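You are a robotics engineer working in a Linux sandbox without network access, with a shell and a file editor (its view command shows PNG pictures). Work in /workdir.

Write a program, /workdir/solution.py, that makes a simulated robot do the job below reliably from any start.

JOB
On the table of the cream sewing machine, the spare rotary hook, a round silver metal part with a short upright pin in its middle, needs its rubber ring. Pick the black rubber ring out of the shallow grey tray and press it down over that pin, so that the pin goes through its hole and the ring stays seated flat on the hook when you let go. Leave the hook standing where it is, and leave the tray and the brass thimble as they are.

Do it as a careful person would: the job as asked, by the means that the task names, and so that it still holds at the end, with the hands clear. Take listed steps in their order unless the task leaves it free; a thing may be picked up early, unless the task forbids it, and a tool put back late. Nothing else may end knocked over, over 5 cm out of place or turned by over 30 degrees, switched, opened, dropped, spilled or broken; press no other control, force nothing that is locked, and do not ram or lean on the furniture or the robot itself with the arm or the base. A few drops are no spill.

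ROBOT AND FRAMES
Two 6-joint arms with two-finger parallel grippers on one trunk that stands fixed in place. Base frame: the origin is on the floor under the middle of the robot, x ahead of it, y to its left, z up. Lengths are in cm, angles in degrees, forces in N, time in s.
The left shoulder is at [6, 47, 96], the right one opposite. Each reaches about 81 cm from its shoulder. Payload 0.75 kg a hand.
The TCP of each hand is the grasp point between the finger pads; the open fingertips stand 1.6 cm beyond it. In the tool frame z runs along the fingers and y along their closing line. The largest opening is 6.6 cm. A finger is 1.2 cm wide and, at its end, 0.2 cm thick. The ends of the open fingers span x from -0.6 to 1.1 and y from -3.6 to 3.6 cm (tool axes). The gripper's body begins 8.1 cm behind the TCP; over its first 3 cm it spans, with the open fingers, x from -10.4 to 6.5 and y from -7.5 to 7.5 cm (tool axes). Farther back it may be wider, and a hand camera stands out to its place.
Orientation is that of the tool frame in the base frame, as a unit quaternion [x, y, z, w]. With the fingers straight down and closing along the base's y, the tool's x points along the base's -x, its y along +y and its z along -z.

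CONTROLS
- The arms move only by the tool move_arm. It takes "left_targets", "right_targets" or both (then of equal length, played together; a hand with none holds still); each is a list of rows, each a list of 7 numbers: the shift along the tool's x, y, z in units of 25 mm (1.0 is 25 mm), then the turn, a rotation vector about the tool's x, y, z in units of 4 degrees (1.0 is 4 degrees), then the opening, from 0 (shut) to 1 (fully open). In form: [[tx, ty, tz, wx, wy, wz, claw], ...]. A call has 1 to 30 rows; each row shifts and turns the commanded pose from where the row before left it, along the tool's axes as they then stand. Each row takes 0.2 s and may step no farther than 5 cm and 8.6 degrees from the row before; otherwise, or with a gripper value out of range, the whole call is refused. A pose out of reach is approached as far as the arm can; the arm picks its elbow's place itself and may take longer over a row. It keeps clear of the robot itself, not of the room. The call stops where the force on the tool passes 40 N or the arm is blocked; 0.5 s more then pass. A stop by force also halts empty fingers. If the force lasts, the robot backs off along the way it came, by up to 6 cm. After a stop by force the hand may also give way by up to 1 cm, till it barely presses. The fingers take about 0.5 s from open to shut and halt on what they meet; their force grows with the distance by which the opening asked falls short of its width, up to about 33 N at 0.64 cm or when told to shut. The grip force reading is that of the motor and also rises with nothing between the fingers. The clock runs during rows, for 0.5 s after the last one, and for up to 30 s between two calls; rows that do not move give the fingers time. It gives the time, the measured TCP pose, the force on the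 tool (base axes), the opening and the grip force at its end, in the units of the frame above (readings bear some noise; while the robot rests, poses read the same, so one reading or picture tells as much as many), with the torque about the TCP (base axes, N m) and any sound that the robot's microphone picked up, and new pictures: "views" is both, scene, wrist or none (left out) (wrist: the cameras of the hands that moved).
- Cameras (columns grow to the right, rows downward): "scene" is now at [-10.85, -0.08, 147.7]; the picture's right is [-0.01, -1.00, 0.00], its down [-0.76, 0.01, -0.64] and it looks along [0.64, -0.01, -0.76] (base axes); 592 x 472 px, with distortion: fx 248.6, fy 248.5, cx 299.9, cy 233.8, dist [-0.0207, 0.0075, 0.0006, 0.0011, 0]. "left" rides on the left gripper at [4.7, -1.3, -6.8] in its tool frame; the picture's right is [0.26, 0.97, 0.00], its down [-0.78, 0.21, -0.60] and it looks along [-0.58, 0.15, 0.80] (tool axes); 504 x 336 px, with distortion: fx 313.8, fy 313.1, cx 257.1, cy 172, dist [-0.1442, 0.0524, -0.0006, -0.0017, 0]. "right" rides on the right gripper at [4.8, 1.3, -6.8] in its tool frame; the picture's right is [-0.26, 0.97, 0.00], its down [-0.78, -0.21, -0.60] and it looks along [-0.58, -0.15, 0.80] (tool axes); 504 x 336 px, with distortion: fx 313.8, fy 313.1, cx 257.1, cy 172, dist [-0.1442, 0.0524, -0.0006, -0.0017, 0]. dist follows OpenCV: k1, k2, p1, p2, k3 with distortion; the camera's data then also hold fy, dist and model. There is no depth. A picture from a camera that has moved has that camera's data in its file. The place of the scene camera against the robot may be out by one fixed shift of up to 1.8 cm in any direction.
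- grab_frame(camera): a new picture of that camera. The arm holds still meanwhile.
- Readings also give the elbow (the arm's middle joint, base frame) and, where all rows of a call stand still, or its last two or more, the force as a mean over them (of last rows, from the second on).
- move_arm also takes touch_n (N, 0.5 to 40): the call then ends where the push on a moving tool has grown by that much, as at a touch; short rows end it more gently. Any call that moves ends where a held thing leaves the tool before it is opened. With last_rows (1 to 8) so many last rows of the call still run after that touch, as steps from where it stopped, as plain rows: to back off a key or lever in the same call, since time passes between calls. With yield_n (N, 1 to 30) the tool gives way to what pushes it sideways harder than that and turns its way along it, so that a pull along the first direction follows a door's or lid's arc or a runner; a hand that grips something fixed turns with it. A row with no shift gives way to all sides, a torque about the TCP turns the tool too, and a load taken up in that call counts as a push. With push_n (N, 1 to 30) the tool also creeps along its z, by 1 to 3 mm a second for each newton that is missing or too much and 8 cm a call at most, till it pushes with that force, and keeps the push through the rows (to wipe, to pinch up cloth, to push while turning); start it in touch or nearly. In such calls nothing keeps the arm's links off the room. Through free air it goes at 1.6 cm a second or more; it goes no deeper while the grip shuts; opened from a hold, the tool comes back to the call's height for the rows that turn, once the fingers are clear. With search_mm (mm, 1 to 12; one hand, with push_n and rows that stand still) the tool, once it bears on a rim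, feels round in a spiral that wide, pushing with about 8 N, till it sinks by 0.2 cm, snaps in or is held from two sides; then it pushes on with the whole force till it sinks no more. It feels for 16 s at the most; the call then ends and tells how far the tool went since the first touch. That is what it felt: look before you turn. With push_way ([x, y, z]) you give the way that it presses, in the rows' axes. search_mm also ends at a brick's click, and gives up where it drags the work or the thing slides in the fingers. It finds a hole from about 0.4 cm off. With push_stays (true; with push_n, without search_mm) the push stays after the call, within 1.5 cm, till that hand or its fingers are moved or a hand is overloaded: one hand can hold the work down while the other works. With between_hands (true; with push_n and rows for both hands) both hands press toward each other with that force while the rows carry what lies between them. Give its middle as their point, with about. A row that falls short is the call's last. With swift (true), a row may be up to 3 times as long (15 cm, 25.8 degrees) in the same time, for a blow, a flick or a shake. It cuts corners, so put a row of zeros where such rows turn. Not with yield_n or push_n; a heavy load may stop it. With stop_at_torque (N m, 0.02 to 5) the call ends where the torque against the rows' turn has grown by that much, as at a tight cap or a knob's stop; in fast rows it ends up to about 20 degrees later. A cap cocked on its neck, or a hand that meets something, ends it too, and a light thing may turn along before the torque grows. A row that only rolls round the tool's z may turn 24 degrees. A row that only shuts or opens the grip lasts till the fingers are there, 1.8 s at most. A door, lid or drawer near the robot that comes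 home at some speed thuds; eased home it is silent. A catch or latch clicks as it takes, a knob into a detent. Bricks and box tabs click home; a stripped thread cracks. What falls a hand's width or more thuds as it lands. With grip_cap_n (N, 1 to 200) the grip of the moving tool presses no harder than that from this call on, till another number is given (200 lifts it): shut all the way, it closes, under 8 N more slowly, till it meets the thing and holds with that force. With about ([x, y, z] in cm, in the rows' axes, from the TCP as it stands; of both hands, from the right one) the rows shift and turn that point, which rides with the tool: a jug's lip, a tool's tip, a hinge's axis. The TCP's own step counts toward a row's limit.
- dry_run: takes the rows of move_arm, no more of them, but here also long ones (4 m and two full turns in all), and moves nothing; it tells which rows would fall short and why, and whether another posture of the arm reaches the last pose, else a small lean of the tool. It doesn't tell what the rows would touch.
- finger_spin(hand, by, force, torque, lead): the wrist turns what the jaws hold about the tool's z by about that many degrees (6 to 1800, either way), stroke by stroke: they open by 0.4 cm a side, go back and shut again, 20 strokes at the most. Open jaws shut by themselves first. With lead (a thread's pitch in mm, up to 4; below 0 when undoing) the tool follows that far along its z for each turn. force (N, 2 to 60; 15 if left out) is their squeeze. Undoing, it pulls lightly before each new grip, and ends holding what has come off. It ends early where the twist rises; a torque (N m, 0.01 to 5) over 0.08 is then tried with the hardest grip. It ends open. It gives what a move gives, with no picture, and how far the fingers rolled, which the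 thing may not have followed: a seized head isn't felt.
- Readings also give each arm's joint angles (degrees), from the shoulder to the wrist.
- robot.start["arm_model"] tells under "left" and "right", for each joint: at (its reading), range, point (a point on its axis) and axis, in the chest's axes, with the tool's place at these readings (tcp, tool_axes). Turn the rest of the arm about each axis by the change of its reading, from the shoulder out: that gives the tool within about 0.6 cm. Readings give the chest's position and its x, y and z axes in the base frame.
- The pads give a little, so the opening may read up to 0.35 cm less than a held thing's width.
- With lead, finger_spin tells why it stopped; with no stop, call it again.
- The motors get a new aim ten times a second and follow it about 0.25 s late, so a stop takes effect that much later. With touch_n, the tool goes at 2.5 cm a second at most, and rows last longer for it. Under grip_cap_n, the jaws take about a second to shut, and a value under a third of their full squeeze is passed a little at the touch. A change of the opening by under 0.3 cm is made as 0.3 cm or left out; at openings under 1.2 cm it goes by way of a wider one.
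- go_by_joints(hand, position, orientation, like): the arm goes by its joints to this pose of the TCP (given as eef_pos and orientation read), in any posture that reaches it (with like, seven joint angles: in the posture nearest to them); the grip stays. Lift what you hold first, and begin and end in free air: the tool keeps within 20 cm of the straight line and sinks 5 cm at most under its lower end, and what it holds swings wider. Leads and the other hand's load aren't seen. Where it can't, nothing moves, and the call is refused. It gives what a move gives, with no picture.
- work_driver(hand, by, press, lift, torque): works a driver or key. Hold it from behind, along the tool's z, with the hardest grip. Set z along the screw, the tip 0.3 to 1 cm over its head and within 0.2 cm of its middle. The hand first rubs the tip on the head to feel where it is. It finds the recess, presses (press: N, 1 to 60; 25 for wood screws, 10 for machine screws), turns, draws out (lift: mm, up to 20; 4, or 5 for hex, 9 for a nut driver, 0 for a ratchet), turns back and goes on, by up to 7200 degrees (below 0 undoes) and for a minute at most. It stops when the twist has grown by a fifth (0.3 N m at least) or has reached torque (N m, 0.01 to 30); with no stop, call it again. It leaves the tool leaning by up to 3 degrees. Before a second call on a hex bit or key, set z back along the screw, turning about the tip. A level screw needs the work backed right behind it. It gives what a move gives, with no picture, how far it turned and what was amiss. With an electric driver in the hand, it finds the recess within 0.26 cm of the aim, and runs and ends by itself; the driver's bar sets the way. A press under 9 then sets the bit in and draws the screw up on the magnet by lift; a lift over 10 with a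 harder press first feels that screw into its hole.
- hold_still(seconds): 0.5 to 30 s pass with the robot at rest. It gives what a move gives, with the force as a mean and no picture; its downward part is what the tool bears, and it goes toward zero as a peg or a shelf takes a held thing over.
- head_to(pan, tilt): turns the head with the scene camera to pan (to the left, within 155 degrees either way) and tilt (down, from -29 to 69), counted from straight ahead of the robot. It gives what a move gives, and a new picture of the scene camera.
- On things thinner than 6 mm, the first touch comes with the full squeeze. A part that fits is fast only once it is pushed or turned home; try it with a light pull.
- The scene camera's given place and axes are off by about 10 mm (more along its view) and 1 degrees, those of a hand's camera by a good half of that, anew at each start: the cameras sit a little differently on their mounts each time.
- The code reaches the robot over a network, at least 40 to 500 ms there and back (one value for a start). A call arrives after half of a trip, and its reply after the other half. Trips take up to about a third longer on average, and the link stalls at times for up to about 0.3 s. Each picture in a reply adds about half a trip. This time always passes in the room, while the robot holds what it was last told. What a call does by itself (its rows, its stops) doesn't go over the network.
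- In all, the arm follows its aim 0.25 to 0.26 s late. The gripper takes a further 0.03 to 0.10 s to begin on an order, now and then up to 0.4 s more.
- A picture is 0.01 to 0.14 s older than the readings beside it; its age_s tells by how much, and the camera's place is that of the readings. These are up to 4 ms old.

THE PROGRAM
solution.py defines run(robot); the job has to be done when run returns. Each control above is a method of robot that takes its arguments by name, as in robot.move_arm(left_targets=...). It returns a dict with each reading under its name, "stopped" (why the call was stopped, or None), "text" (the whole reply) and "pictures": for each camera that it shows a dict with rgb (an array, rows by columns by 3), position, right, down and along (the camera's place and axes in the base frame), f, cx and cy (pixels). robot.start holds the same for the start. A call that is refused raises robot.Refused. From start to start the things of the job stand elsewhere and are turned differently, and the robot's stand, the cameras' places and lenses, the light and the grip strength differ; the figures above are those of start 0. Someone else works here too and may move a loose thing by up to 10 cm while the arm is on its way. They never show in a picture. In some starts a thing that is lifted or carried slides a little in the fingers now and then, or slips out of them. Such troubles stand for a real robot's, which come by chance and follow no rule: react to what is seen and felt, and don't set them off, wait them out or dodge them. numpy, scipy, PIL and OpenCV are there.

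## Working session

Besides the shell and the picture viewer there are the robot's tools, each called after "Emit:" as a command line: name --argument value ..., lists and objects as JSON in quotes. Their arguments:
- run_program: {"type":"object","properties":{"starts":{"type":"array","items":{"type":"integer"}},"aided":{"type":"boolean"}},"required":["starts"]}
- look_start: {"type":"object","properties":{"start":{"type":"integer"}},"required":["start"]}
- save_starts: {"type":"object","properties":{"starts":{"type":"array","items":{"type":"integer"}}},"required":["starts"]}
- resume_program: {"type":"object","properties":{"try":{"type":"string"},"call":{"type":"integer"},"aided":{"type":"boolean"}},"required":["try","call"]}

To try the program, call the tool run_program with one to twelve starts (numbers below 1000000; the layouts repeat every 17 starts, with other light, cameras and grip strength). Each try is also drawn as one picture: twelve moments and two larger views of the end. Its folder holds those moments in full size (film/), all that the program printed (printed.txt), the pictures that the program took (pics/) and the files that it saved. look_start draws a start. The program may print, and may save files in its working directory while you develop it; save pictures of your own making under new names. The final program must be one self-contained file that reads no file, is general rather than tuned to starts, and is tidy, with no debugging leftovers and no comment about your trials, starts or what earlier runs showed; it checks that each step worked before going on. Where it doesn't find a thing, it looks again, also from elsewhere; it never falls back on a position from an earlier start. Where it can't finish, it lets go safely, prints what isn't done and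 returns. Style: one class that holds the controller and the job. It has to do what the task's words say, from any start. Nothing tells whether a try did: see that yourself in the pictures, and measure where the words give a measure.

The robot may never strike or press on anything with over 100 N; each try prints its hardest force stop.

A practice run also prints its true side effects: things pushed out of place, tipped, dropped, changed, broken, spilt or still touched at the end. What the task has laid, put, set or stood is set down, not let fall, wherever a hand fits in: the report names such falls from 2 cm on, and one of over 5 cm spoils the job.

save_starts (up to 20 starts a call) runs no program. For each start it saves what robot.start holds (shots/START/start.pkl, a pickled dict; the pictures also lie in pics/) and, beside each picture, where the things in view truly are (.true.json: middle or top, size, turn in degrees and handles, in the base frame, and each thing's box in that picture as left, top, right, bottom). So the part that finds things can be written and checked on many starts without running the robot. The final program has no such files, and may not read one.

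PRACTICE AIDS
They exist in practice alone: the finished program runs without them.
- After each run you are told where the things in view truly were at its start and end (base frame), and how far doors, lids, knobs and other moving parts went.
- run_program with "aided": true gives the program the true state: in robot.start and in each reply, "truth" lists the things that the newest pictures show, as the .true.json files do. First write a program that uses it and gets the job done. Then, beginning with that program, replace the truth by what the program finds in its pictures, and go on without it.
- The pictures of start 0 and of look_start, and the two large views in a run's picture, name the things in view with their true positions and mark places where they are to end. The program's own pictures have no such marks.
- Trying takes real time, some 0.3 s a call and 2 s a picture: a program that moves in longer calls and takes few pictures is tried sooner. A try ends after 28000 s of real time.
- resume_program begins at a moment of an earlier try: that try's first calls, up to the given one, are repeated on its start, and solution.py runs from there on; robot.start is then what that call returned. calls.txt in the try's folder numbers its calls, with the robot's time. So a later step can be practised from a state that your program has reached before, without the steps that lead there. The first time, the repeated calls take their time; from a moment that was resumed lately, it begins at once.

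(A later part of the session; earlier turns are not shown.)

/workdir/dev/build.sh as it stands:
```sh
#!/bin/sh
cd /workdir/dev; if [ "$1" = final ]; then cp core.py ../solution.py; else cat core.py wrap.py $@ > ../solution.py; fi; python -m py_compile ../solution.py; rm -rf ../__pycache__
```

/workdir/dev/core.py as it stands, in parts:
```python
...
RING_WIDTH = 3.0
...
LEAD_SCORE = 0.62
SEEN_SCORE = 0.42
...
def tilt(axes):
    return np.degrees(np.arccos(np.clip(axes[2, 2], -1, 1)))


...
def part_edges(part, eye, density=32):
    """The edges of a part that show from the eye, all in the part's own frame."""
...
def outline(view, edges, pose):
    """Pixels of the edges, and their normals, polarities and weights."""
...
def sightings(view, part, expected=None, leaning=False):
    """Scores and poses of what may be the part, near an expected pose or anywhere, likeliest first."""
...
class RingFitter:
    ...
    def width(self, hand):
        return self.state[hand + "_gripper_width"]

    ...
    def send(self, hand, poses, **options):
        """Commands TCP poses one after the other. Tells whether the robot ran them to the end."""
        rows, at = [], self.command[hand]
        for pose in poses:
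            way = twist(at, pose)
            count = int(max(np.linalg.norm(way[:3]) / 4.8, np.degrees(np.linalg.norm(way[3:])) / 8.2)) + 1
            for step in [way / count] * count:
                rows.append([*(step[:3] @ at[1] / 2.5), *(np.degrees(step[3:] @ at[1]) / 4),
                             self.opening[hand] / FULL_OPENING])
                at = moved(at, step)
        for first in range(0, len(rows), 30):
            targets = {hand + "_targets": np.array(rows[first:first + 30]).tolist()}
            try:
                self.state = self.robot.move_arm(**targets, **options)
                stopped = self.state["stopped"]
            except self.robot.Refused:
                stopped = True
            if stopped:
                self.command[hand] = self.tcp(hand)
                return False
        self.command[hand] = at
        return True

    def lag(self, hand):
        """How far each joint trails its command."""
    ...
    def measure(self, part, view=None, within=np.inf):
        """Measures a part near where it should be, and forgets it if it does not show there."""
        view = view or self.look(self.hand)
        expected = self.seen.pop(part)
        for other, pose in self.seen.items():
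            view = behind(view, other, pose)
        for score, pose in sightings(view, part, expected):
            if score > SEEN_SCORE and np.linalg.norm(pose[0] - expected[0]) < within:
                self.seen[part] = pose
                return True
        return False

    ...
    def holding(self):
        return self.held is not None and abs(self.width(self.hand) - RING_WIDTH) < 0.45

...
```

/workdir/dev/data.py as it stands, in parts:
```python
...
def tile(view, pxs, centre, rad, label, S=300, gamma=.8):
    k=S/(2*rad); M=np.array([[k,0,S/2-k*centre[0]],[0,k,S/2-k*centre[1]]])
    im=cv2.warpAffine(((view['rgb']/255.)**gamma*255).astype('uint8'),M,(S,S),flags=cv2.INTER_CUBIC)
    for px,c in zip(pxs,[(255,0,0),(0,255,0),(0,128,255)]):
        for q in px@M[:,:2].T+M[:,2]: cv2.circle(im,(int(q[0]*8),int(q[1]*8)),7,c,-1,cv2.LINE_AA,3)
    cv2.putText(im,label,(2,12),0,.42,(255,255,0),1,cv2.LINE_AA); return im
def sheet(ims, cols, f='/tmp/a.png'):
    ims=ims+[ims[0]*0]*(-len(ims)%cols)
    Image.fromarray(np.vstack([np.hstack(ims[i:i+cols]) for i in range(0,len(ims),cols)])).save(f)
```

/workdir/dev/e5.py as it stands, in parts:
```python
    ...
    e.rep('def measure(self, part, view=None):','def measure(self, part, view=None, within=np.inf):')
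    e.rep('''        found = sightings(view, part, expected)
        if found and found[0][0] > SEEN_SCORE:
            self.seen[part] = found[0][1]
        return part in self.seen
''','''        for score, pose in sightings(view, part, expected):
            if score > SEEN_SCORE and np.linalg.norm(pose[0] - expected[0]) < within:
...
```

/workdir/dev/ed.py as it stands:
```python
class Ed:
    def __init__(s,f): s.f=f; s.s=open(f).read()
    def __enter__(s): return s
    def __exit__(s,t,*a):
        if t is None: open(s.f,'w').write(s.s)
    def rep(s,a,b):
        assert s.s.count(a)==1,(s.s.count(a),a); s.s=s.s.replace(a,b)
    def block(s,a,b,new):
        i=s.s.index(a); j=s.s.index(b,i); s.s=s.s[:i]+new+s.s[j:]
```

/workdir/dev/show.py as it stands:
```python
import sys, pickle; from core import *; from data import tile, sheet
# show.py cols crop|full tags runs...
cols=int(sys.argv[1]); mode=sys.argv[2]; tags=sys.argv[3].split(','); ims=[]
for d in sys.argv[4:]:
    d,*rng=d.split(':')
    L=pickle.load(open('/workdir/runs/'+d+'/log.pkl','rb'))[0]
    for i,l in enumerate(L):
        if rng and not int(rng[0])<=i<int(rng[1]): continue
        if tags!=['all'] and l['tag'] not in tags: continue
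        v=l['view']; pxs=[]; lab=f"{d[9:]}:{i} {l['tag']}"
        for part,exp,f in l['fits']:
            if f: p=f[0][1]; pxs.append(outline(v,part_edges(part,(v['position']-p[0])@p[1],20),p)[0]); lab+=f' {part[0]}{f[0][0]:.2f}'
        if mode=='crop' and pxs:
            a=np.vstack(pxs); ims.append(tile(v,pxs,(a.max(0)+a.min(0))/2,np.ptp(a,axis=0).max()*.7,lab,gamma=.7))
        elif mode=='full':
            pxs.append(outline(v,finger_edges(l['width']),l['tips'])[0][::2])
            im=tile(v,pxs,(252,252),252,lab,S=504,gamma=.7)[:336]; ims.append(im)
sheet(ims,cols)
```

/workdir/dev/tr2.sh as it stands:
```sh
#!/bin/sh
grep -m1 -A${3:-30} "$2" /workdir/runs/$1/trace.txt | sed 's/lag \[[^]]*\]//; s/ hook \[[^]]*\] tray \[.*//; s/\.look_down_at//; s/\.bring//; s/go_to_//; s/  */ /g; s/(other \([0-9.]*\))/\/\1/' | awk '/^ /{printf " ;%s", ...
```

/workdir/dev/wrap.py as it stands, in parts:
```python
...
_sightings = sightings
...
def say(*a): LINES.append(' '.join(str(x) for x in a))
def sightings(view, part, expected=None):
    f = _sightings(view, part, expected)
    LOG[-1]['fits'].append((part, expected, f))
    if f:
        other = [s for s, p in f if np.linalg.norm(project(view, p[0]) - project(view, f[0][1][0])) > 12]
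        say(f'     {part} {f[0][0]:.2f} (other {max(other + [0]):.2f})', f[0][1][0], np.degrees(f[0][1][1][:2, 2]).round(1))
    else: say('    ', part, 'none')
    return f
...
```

```bash
cd /workdir/dev && cat > e8.py <<'EOF'
from ed import Ed
with Ed('core.py') as e:
    e.rep('''        for score, pose in sightings(view, part, expected):
            if score > SEEN_SCORE and''', '''        found = sightings(view, part, expected)
        if part == "ring" and self.held is None and all(score < LEAD_SCORE for score, _ in found):
            found = sightings(view, part, expected, leaning=True)
        for score, pose in found:
            if score > SEEN_SCORE and''')
    e.rep('''abs(self.width(self.hand) - RING_WIDTH) < 0.45''', '''-0.4 < self.width(self.hand) - RING_WIDTH < 0.2''')
    e.rep('''            else:
                return False
        return True

    def grip(self):''', '''            else:
                # A ring that leans on something can be caught higher up.
                return tilt(self.seen["ring"][1]) > 10 and np.linalg.norm(miss) < 1.2
        return True

    def grip(self):''')
with Ed('wrap.py') as e:
    e.rep('def sightings(view, part, expected=None):\n    f = _sightings(view, part, expected)', 'def sightings(view, part, expected=None, **k):\n    f = _sightings(view, part, expected, **k)')
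EOF
python e8.py && ./build.sh && cp core.py core_v020.py
```

```text
(no output)
```

Emit:
run_program --starts '[114,115,116,117,118,119]' --aided true

```text
start 114: the program ran to its end; ended at 155 s after 67 calls; force stops 0; side effects: none; picture: runs/020_start114/film.png
truly, at the start (base frame, cm): new winder tyre middle [53.0, -5.0, 73.7], turned -90.0 degrees; new rotary hook middle [31.5, -2.9, 74.4], turned -100.0 degrees; new thimble middle [46.0, -21.0, 74.0], turned -90.0 degrees; coverstitch machine needle bar middle [67.0, -15.0, 88.6], slid to 0.0 (shut 0.0, open 2.4); coverstitch machine foot lifter middle [64.9, -6.3, 92.2], turned to 70.0 degrees (shut 0.0, open 70.0); label tray middle [53.0, -5.0, 73.5], turned 0.0 degrees; coverstitch machine presser foot middle [67.0, -13.5, 86.3], slid to 1.2 (shut 0.0, open 1.2); coverstitch machine feed dog middle [67.0, -14.9, 81.6], slid to 0.0 (shut -0.6, open 0.6); coverstitch machine first tension knob middle [76.0, -19.1, 100.5], turned to 90.0 degrees (shut 0.0, open 180.0)
truly, at the end (base frame, cm): new winder tyre middle [31.5, -2.9, 74.9], turned -71.0 degrees; new rotary hook middle [31.5, -2.9, 74.4], turned -100.0 degrees; new thimble middle [46.0, -21.0, 74.0], turned -90.0 degrees; coverstitch machine presser foot middle [67.0, -13.5, 86.3], slid to 1.2 (shut 0.0, open 1.2); label tray middle [53.0, -5.0, 73.5], turned 0.0 degrees; coverstitch machine foot lifter middle [64.9, -6.3, 92.2], turned to 70.0 degrees (shut 0.0, open 70.0)
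truly, parts that move: coverstitch machine needle bar slides from 0 (shut) to 24 (open) mm: 0 at the start, 0 to 0 on the way, 0 at the end; coverstitch machine foot lifter turns from 0 (shut) to 70 (open) degrees: 70 at the start, 70 to 70 on the way, 70 at the end; coverstitch machine presser foot slides from 0 (shut) to 12 (open) mm: 12 at the start, 12 to 12 on the way, 12 at the end; coverstitch machine feed dog slides from -6 (shut) to 6 (open) mm: 0 at the start, 0 to 0 on the way, 0 at the end; coverstitch machine first tension knob turns from 0 (shut) to 180 (open) degrees: 90 at the start, 90 to 90 on the way, 90 at the end; coverstitch machine looper cover turns from 0 (shut) to 85 (open) degrees: 0 at the start, 0 to 0 on the way, 0 at the end; coverstitch machine stitch dial turns from 0 (shut) to 140 (open) degrees: 70 at the start, 70 to 70 on the way, 70 at the end
Done: the ring is seated on the hook.
right mount 0.97 20 Fmax 28 [None]

start 115: the program ran to its end; ended at 218 s after 88 calls; force stops 0; side effects: none; picture: runs/020_start115/film.png
truly, at the start (base frame, cm): new winder tyre middle [54.0, 2.2, 73.7], turned -90.0 degrees; new rotary hook middle [36.0, -7.4, 74.4], turned -24.0 degrees; new thimble middle [47.0, -13.8, 74.0], turned -90.0 degrees; coverstitch machine foot lifter middle [69.9, -6.3, 92.2], turned to 70.0 degrees (shut 0.0, open 70.0); coverstitch machine needle bar middle [72.0, -15.0, 88.6], slid to 0.0 (shut 0.0, open 2.4); coverstitch machine presser foot middle [72.0, -13.5, 86.3], slid to 1.2 (shut 0.0, open 1.2); label tray middle [54.0, 2.2, 73.5], turned 0.0 degrees; coverstitch machine feed dog middle [72.0, -14.9, 81.6], slid to 0.0 (shut -0.6, open 0.6); coverstitch machine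 first tension knob middle [81.0, -19.1, 100.5], turned to 90.0 degrees (shut 0.0, open 180.0)
truly, at the end (base frame, cm): new winder tyre middle [36.1, -7.5, 74.9], turned -108.0 degrees; new rotary hook middle [36.0, -7.4, 74.4], turned -24.0 degrees; new thimble middle [47.0, -13.8, 74.0], turned -90.0 degrees
truly, parts that move: coverstitch machine foot lifter turns from 0 (shut) to 70 (open) degrees: 70 at the start, 70 to 70 on the way, 70 at the end; coverstitch machine needle bar slides from 0 (shut) to 24 (open) mm: 0 at the start, 0 to 0 on the way, 0 at the end; coverstitch machine presser foot slides from 0 (shut) to 12 (open) mm: 12 at the start, 12 to 12 on the way, 12 at the end; coverstitch machine feed dog slides from -6 (shut) to 6 (open) mm: 0 at the start, 0 to 0 on the way, 0 at the end; coverstitch machine first tension knob turns from 0 (shut) to 180 (open) degrees: 90 at the start, 90 to 90 on the way, 90 at the end; coverstitch machine looper cover turns from 0 (shut) to 85 (open) degrees: 0 at the start, 0 to 0 on the way, 0 at the end
Done: the ring is seated on the hook.
left mount 0.97 26 Fmax 35 LOST:inspect:hook LOST:inspect:hook [the hook could not be made out from close by] [None]

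start 116: the program ran to its end; ended at 231 s after 117 calls; force stops 0; side effects: none; picture: runs/020_start116/film.png
truly, at the start (base frame, cm): new winder tyre middle [49.0, -3.5, 73.7], turned -90.0 degrees; new rotary hook middle [39.9, -0.7, 74.4], turned 24.0 degrees; new thimble middle [42.0, -19.5, 74.0], turned -90.0 degrees; label tray middle [49.0, -3.5, 73.5], turned 0.0 degrees; coverstitch machine foot lifter middle [64.9, -1.3, 92.2], turned to 70.0 degrees (shut 0.0, open 70.0); coverstitch machine needle bar middle [67.0, -10.0, 88.6], slid to 0.0 (shut 0.0, open 2.4); coverstitch machine presser foot middle [67.0, -8.5, 86.3], slid to 1.2 (shut 0.0, open 1.2); coverstitch machine feed dog middle [67.0, -9.9, 81.6], slid to 0.0 (shut -0.6, open 0.6); coverstitch machine first tension knob middle [76.0, -14.1, 100.5], turned to 90.0 degrees (shut 0.0, open 180.0)
truly, at the end (base frame, cm): new winder tyre middle [40.2, -0.8, 74.9], turned -59.0 degrees; new rotary hook middle [40.2, -0.6, 74.4], turned 24.0 degrees; new thimble middle [42.0, -19.5, 74.0], turned -90.0 degrees; label tray middle [49.0, -3.5, 73.5], turned 0.0 degrees
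truly, parts that move: coverstitch machine foot lifter turns from 0 (shut) to 70 (open) degrees: 70 at the start, 70 to 70 on the way, 70 at the end; coverstitch machine needle bar slides from 0 (shut) to 24 (open) mm: 0 at the start, 0 to 0 on the way, 0 at the end; coverstitch machine presser foot slides from 0 (shut) to 12 (open) mm: 12 at the start, 12 to 12 on the way, 12 at the end; coverstitch machine feed dog slides from -6 (shut) to 6 (open) mm: 0 at the start, 0 to 0 on the way, 0 at the end; coverstitch machine first tension knob turns from 0 (shut) to 180 (open) degrees: 90 at the start, 90 to 90 on the way, 90 at the end; coverstitch machine looper cover turns from 0 (shut) to 85 (open) degrees: 0 at the start, 0 to 0 on the way, 0 at the end
Done: the ring is seated on the hook.
right mount 0.99 4 Fmax 30 STOP:thread.bring:the held thing left the tool;  [the ring could not be brought over the pin] [None]

start 117: the program ran to its end; ended at 100 s after 48 calls; force stops 0; side effects: none; picture: runs/020_start117/film.png
truly, at the start (base frame, cm): new winder tyre middle [44.0, 13.8, 73.7], turned -90.0 degrees; new rotary hook middle [30.4, 4.1, 74.4], turned 80.0 degrees; new thimble middle [37.0, -2.2, 74.0], turned -90.0 degrees; coverstitch machine foot lifter middle [59.9, -1.3, 92.2], turned to 70.0 degrees (shut 0.0, open 70.0); label tray middle [44.0, 13.8, 73.5], turned 0.0 degrees; coverstitch machine needle bar middle [62.0, -10.0, 88.6], slid to 0.0 (shut 0.0, open 2.4); coverstitch machine presser foot middle [62.0, -8.5, 86.3], slid to 1.2 (shut 0.0, open 1.2)
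truly, at the end (base frame, cm): new winder tyre middle [30.4, 4.0, 74.9], turned -114.0 degrees; new rotary hook middle [30.4, 4.1, 74.4], turned 80.0 degrees; label tray middle [44.0, 13.8, 73.5], turned 0.0 degrees; new thimble middle [37.0, -2.2, 74.0], turned -90.0 degrees; coverstitch machine needle bar middle [62.0, -10.0, 88.6], slid to 0.0 (shut 0.0, open 2.4); coverstitch machine presser foot middle [62.0, -8.5, 86.3], slid to 1.2 (shut 0.0, open 1.2); coverstitch machine feed dog middle [62.0, -9.9, 81.6], slid to 0.0 (shut -0.6, open 0.6); coverstitch machine foot lifter middle [59.9, -1.3, 92.2], turned to 70.0 degrees (shut 0.0, open 70.0)
truly, parts that move: coverstitch machine foot lifter turns from 0 (shut) to 70 (open) degrees: 70 at the start, 70 to 70 on the way, 70 at the end; coverstitch machine needle bar slides from 0 (shut) to 24 (open) mm: 0 at the start, 0 to 0 on the way, 0 at the end; coverstitch machine presser foot slides from 0 (shut) to 12 (open) mm: 12 at the start, 12 to 12 on the way, 12 at the end; coverstitch machine feed dog slides from -6 (shut) to 6 (open) mm: 0 at the start, 0 to 0 on the way, 0 at the end; coverstitch machine looper cover turns from 0 (shut) to 85 (open) degrees: 0 at the start, 0 to 0 on the way, 0 at the end
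Done: the ring is seated on the hook.
left mount 0.99 0 Fmax 22 [None]

start 118: the program ran to its end; ended at 103 s after 47 calls; force stops 0; side effects: none; picture: runs/020_start118/film.png
truly, at the start (base frame, cm): new winder tyre middle [54.0, -5.2, 73.7], turned -90.0 degrees; new rotary hook middle [39.5, -11.5, 74.4], turned 114.0 degrees; new thimble middle [47.0, -21.2, 74.0], turned -90.0 degrees; label tray middle [54.0, -5.2, 73.5], turned 0.0 degrees; coverstitch machine foot lifter middle [69.9, -1.3, 92.2], turned to 70.0 degrees (shut 0.0, open 70.0); coverstitch machine presser foot middle [72.0, -8.5, 86.3], slid to 1.2 (shut 0.0, open 1.2); coverstitch machine first tension knob middle [81.0, -14.1, 100.5], turned to 90.0 degrees (shut 0.0, open 180.0)
truly, at the end (base frame, cm): new winder tyre middle [39.5, -11.6, 74.9], turned -84.0 degrees; new rotary hook middle [39.5, -11.5, 74.4], turned 115.0 degrees; new thimble middle [47.0, -21.2, 74.0], turned -90.0 degrees; label tray middle [54.0, -5.2, 73.5], turned 0.0 degrees
truly, parts that move: coverstitch machine foot lifter turns from 0 (shut) to 70 (open) degrees: 70 at the start, 70 to 70 on the way, 70 at the end; coverstitch machine presser foot slides from 0 (shut) to 12 (open) mm: 12 at the start, 12 to 12 on the way, 12 at the end; coverstitch machine first tension knob turns from 0 (shut) to 180 (open) degrees: 90 at the start, 90 to 90 on the way, 90 at the end; coverstitch machine needle bar slides from 0 (shut) to 24 (open) mm: 0 at the start, 0 to 0 on the way, 0 at the end; coverstitch machine looper cover turns from 0 (shut) to 85 (open) degrees: 0 at the start, 0 to 0 on the way, 0 at the end; coverstitch machine feed dog slides from -6 (shut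) to 6 (open) mm: 0 at the start, 0 to 0 on the way, 0 at the end
Done: the ring is seated on the hook.
right mount 0.99 20 Fmax 31 [None]

start 119: the program ran to its end; ended at 95 s after 52 calls; force stops 0; side effects: none; picture: runs/020_start119/film.png
truly, at the start (base frame, cm): new winder tyre middle [49.0, -7.7, 73.7], turned -90.0 degrees; new rotary hook middle [30.6, -14.9, 74.4], turned -157.0 degrees; coverstitch machine foot lifter middle [64.9, -1.3, 92.2], turned to 70.0 degrees (shut 0.0, open 70.0); label tray middle [49.0, -7.7, 73.5], turned 0.0 degrees; new thimble middle [42.0, -23.7, 74.0], turned -90.0 degrees; coverstitch machine needle bar middle [67.0, -10.0, 88.6], slid to 0.0 (shut 0.0, open 2.4); coverstitch machine presser foot middle [67.0, -8.5, 86.3], slid to 1.2 (shut 0.0, open 1.2); coverstitch machine feed dog middle [67.0, -9.9, 81.6], slid to 0.0 (shut -0.6, open 0.6); coverstitch machine first tension knob middle [76.0, -14.1, 100.5], turned to 90.0 degrees (shut 0.0, open 180.0)
truly, at the end (base frame, cm): new winder tyre middle [30.7, -15.0, 74.9], turned -81.0 degrees; new rotary hook middle [30.7, -14.9, 74.4], turned -157.0 degrees; new thimble middle [42.0, -23.7, 74.0], turned -90.0 degrees; label tray middle [49.0, -7.8, 73.5], turned 0.0 degrees
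truly, parts that move: coverstitch machine foot lifter turns from 0 (shut) to 70 (open) degrees: 70 at the start, 70 to 70 on the way, 70 at the end; coverstitch machine needle bar slides from 0 (shut) to 24 (open) mm: 0 at the start, 0 to 0 on the way, 0 at the end; coverstitch machine presser foot slides from 0 (shut) to 12 (open) mm: 12 at the start, 12 to 12 on the way, 12 at the end; coverstitch machine feed dog slides from -6 (shut) to 6 (open) mm: 0 at the start, 0 to 0 on the way, 0 at the end; coverstitch machine first tension knob turns from 0 (shut) to 180 (open) degrees: 90 at the start, 90 to 90 on the way, 90 at the end; coverstitch machine looper cover turns from 0 (shut) to 85 (open) degrees: 0 at the start, 0 to 0 on the way, 0 at the end
Done: the ring is seated on the hook.
right mount 0.94 7 Fmax 29 LOST:inspect:hook [None]
```

```bash
cd /workdir/dev && ./tr2.sh 020_start115 "survey" 40 | cut -c1-330; echo ------; ./tr2.sh 020_start119 "survey" 20 | cut -c1-330; python show.py 3 full all 020_start115:0:7 020_start119:0:5
```

```text
5.1 l survey.station [31.21 24.33 95.68] err [-0.05 0.09 -0.32] F 14 -4 w 6.6 | ring [54.0, 2.2, 73.7] 0 ; ring 0.69 /0.29 [53.67 3.82 72.64] [4.3 4. ] ; ring 0.69 /0.29 [53.67 3.82 72.64] [4.3 4. ] ; hook 0.47 /0.33 [53.43 4.04 72.86] [1.7 5.9]
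13.5 r survey.station [ 31.41 -24.21 95.99] err [ 0.14 0.04 -0.01] F 17 2 w 6.6 | ring [54.0, 2.2, 73.7] 0 ; ring 0.67 /0.52 [54.14 2.2 73.72] [-3.4 2.7] ; ring 0.67 /0.52 [54.14 2.2 73.72] [-3.4 2.7] ; hook 0.44 /0.35 [54.15 2.22 73.62] [-5. 0.6]
20.9 l survey.station [22.96 17.68 95.88] err [-0.04 0.13 -0.12] F 17 -5 w 6.6 | ring [54.0, 2.2, 73.7] 0 ; ring 0.73 /0.31 [53.26 5.45 70.9 ] [1.7 2.4] ; ring 0.73 /0.31 [53.26 5.45 70.9 ] [1.7 2.4] ; hook 0.48 /0.44 [35.32 -4.71 74.71] [3.2 6.6]
28.0 r survey.station [ 23.09 -17.75 96.07] err [ 0.09 -0.2 0.07] F 15 -4 w 6.6 | ring [54.0, 2.2, 73.7] 0 ; ring 0.69 /0.29 [54.06 3.28 75.86] [-3.4 1.8] ; ring 0.69 /0.29 [54.06 3.28 75.86] [-3.4 1.8] ; hook 0.54 /0.51 [38.14 -6.29 74.04] [-9.9 -2.1]
36.1 l survey.station [35.31 33.74 98.04] err [ 0.07 -0.24 0.04] F 14 -8 w 6.6 | ring [54.0, 2.2, 73.7] 0 ; ring 0.21 /0.00 [59.06 36.53 70.9 ] [ 12.3 -10. ] ; ring 0.21 /0.00 [59.06 36.53 70.9 ] [ 12.3 -10. ] ; hook 0.49 /0.41 [77.78 23.65 71.48] [4.5 1.6]
43.8 r survey.station [ 35.25 -33.82 98.05] err [0.02 0.16 0.05] F 16 -7 w 6.6 | ring [54.0, 2.2, 73.7] 0 ; ring 0.37 /0.30 [36.64 -7.09 69.71] [9.7 6.9] ; ring 0.37 /0.30 [36.64 -7.09 69.71] [9.7 6.9] ; hook 0.46 /0.44 [36.22 -9. 72.03] [-5.3 3.2]
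51.5 l survey.station [22.1 28.01 93.39] err [ 0.03 0.16 -0.61] F 17 2 w 6.6 | ring [54.0, 2.2, 73.7] 0 ; ring 0.65 /0.23 [53.47 5.98 72.27] [1.6 2.2] ; ring 0.65 /0.23 [53.47 5.98 72.27] [1.6 2.2] ; hook 0.45 /0.40 [34.22 -0.3 78.09] [-2.2 11. ]
59.2 r survey.station [ 21.88 -27.82 93.97] err [-0.19 0.03 -0.03] F 14 2 w 6.6 | ring [54.0, 2.2, 73.7] 0 ; ring 0.61 /0.30 [57.64 7.36 71.49] [-1.6 1.7] ; ring 0.61 /0.30 [57.64 7.36 71.49] [-1.6 1.7] ; hook 0.66 /0.38 [58.3 7.97 71.02] [-5.8 -2.6]
66.3 r choose_hand.station [ 28.48 -32.03 98.06] err [ 0.1 -0.13 0.06] F 13 -5 w 6.6 
71.5 l inspect [45.18 12.21 86.7 ] err [0.3 0.49 0.1 ] F 14 2 w 6.6 | ring [54.0, 2.2, 73.7] 0 ; hook 0.39 /0.15 [54.36 3.84 72.54] [2.3 4.3]
76.7 l inspect [41.98 3.47 86.25] err [ 0.2 0.4 -0.35] F 24 0 w 6.6 | ring [54.0, 2.2, 73.7] 0 ; hook 0.31 /0.08 [53.45 4.65 71.21] [-1.8 5.8]
ATTEMPT the hook could not be made out from close by left 24.634194314597792
81.9 l survey.station [28.25 31.34 98.03] err [-0.13 -0.56 0.03] F 12 0 w 6.6 
84.0 l survey.station [31.24 23.94 96.24] err [-0.03 -0.31 0.24] F 16 -5 w 6.6 | ring [54.0, 2.2, 73.7] 0 ; ring 0.71 /0.31 [52.58 4.57 73.76] [4.6 3.2]
------

3.6 l survey.station [31.35 24.3 95.92] err [ 0.08 0.05 -0.08] F 19 3 w 6.59 | ring [49.0, -7.7, 73.7] 0 ; ring 0.69 /0.27 [49.61 -6.5 73.82] [-2.2 -0.8] ; ring 0.69 /0.27 [49.61 -6.5 73.82] [-2.2 -0.8] ; hook 0.46 /0.33 [50.49 -7.82 72.54] [-4.3 7.8]
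11.1 r survey.station [ 31.19 -24.19 96.12] err [-0.08 0.06 0.12] F 14 -2 w 6.59 | ring [49.0, -7.7, 73.7] 0 ; ring 0.66 /0.46 [49.95 -9.46 74.1 ] [-2.1 4.3] ; ring 0.66 /0.46 [49.95 -9.46 74.1 ] [-2.1 4.3] ; hook 0.72 /0.45 [ 31.61 -16.01 74.68] [-0.5 3. ]
16.7 l choose_hand.station [28.41 31.89 97.98] err [ 0.03 -0.01 -0.02] F 16 1 w 6.59 
19.5 r inspect [ 24.2 -25.58 86.32] err [ 0.22 -0.35 -0.28] F 13 -2 w 6.59 | ring [49.0, -7.7, 73.7] 0 ; hook 0.37 /0.26 [ 31.1 -15.06 74.43] [-2.2 1.5]
24.1 r inspect [ 19.78 -17.15 86.51] err [ 0.11 -0.03 -0.09] F 13 -1 w 6.59 | ring [49.0, -7.7, 73.7] 0 ; hook 0.57 /0.26 [ 31.68 -14.88 74.42] [-8.2 1.4]
28.7 r inspect [ 30.13 -17.17 81.58] err [ 0.09 -0.24 0.16] F 12 4 w 6.59 | ring [49.0, -7.7, 73.7] 0 ; hook 0.74 /0.17 [ 30.62 -14.95 74.69] [-0.5 0.6]
31.5 r inspect [ 29.95 -16.13 78.71] err [ 0.3 -0.06 -0.01] F 10 4 w 6.59 | ring [49.0, -7.7, 73.7] 0 ; hook 0.68 /0.30 [ 30.43 -14.78 74.71] [-0.8 -0.6]
35.5 r inspect [ 40.8 -14.7 85.4] err [-0.14 0.17 -0.2 ] F 16 0 w 6.59 | ring [49.0, -7.7, 73.7] 0 ; ring 0.67 /0.05 [49.01 -8.08 73.66] [-2.1 0.3]
38.8 r inspect [46.98 -9.86 80.67] err [-0.08 -0.01 0.01] F 22 2 w 6.59 | ring [49.0, -7.7, 73.7] 0 ; ring 0.84 /0.08 [48.84 -7.83 73.69] [-1.6 0.5]
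```

View /tmp/a.png

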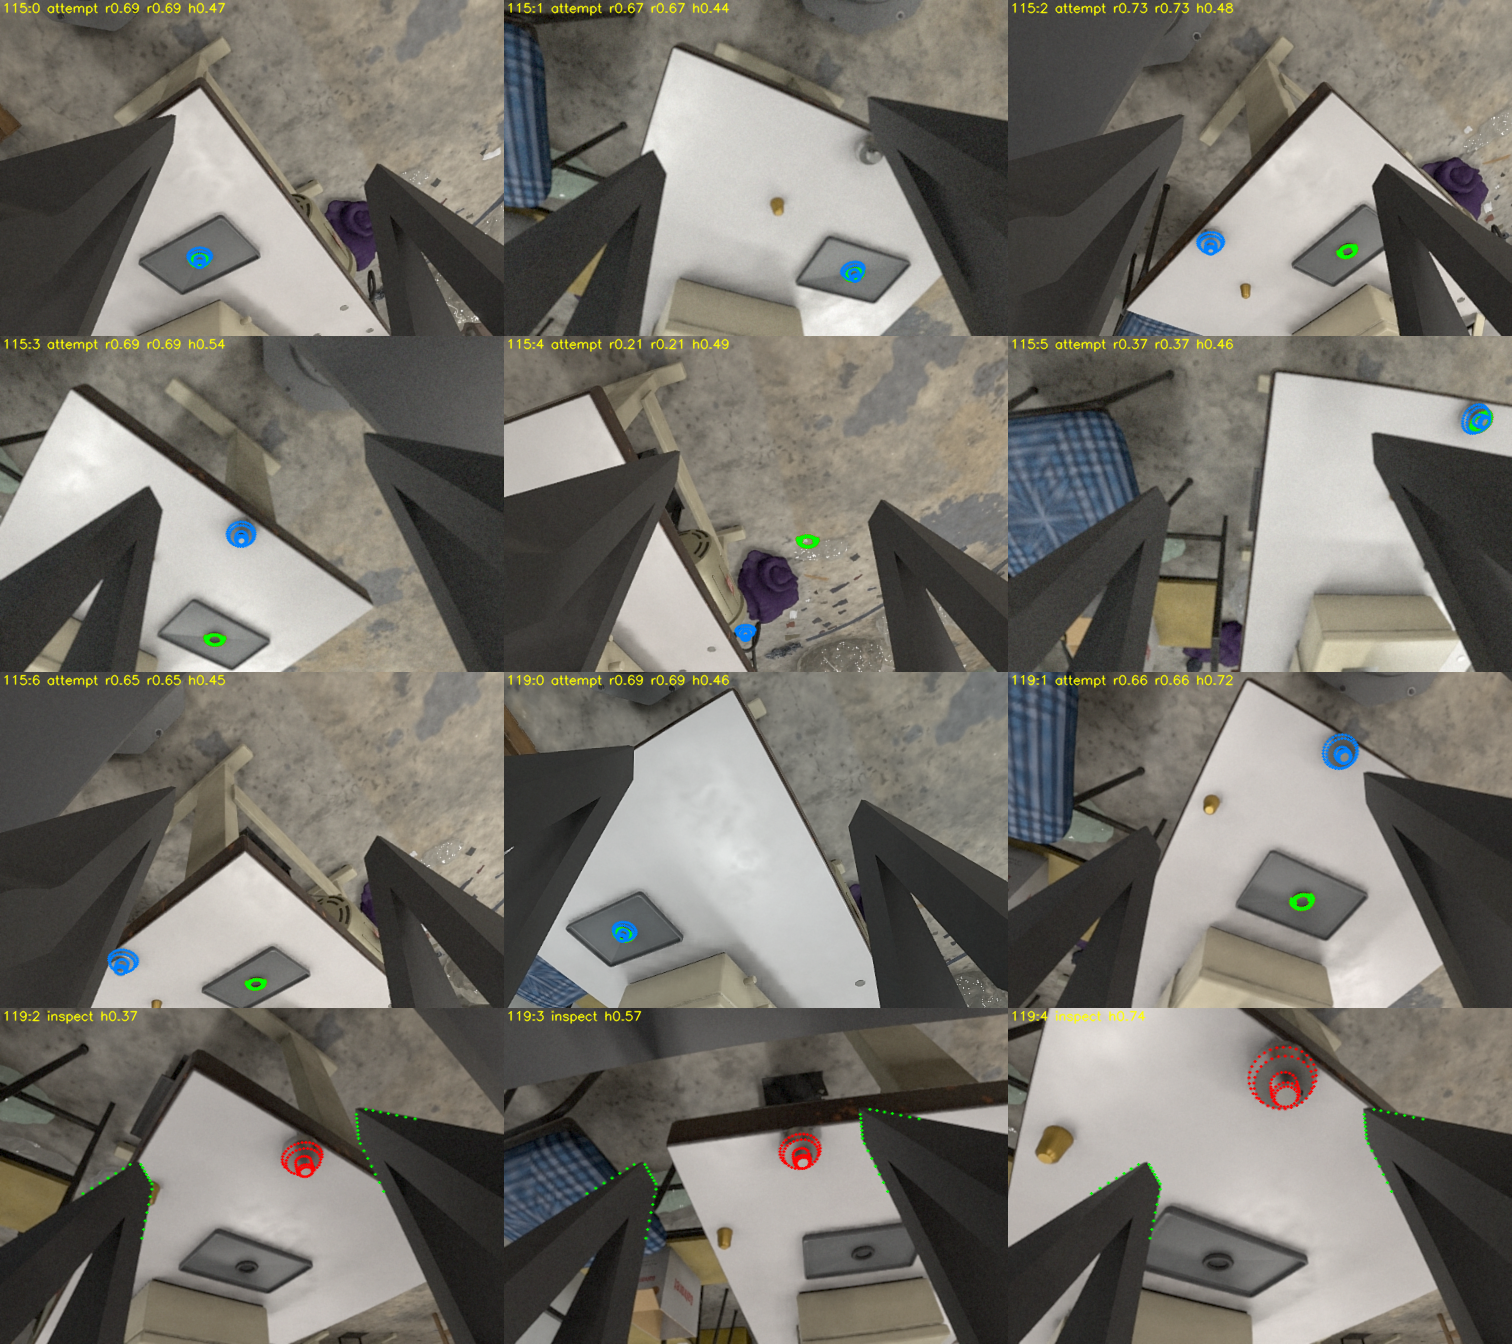

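```bash
cd /workdir/dev && cat data.py | head -60; cat > t11.py <<'EOF'
import pickle; from core import *; from data import tile, sheet
ims=[]
for d,ii in (('020_start115',(1,2,3,5,7)),('020_start119',(1,2,3,4,5))):
    L=pickle.load(open('/workdir/runs/'+d+'/log.pkl','rb'))[0]
    row=[];row2=[]
    for i in ii:
        l=L[i]; v=l['view']
        part,exp,f=[x for x in l['fits'] if x[0]=='hook'][0]
        p=f[0][1]; px=outline(v,part_edges(part,(v['position']-p[0])@p[1],20),p)[0]
        c=(px.max(0)+px.min(0))/2; s=np.ptp(px,axis=0).max()*.9
        row.append(tile(v,[px],c,s,f'{d[9:]}:{i} {f[0][0]:.2f}',gamma=.8)); row2.append(tile(v,[],c,s,'',gamma=.8))
    ims+=row+row2
sheet(ims,5)
EOF
python t11.py
```

```text
import pickle, glob, numpy as np, cv2
from PIL import Image
np.set_printoptions(precision=2,suppress=True,linewidth=200)
def shots(pat, tags):
    for d in sorted(sum([glob.glob('/workdir/runs/'+p) for p in pat.split()],[])):
        for tag,h,r,T in pickle.load(open(d+'/log.pkl','rb')):
            if tag in tags and h in r['pictures']: yield d.split('/')[-1],tag,h,r,T
def tile(view, pxs, centre, rad, label, S=300, gamma=.8):
    k=S/(2*rad); M=np.array([[k,0,S/2-k*centre[0]],[0,k,S/2-k*centre[1]]])
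    im=cv2.warpAffine(((view['rgb']/255.)**gamma*255).astype('uint8'),M,(S,S),flags=cv2.INTER_CUBIC)
    for px,c in zip(pxs,[(255,0,0),(0,255,0),(0,128,255)]):
        for q in px@M[:,:2].T+M[:,2]: cv2.circle(im,(int(q[0]*8),int(q[1]*8)),7,c,-1,cv2.LINE_AA,3)
    cv2.putText(im,label,(2,12),0,.42,(255,255,0),1,cv2.LINE_AA); return im
def sheet(ims, cols, f='/tmp/a.png'):
    ims=ims+[ims[0]*0]*(-len(ims)%cols)
    Image.fromarray(np.vstack([np.hstack(ims[i:i+cols]) for i in range(0,len(ims),cols)])).save(f)
```

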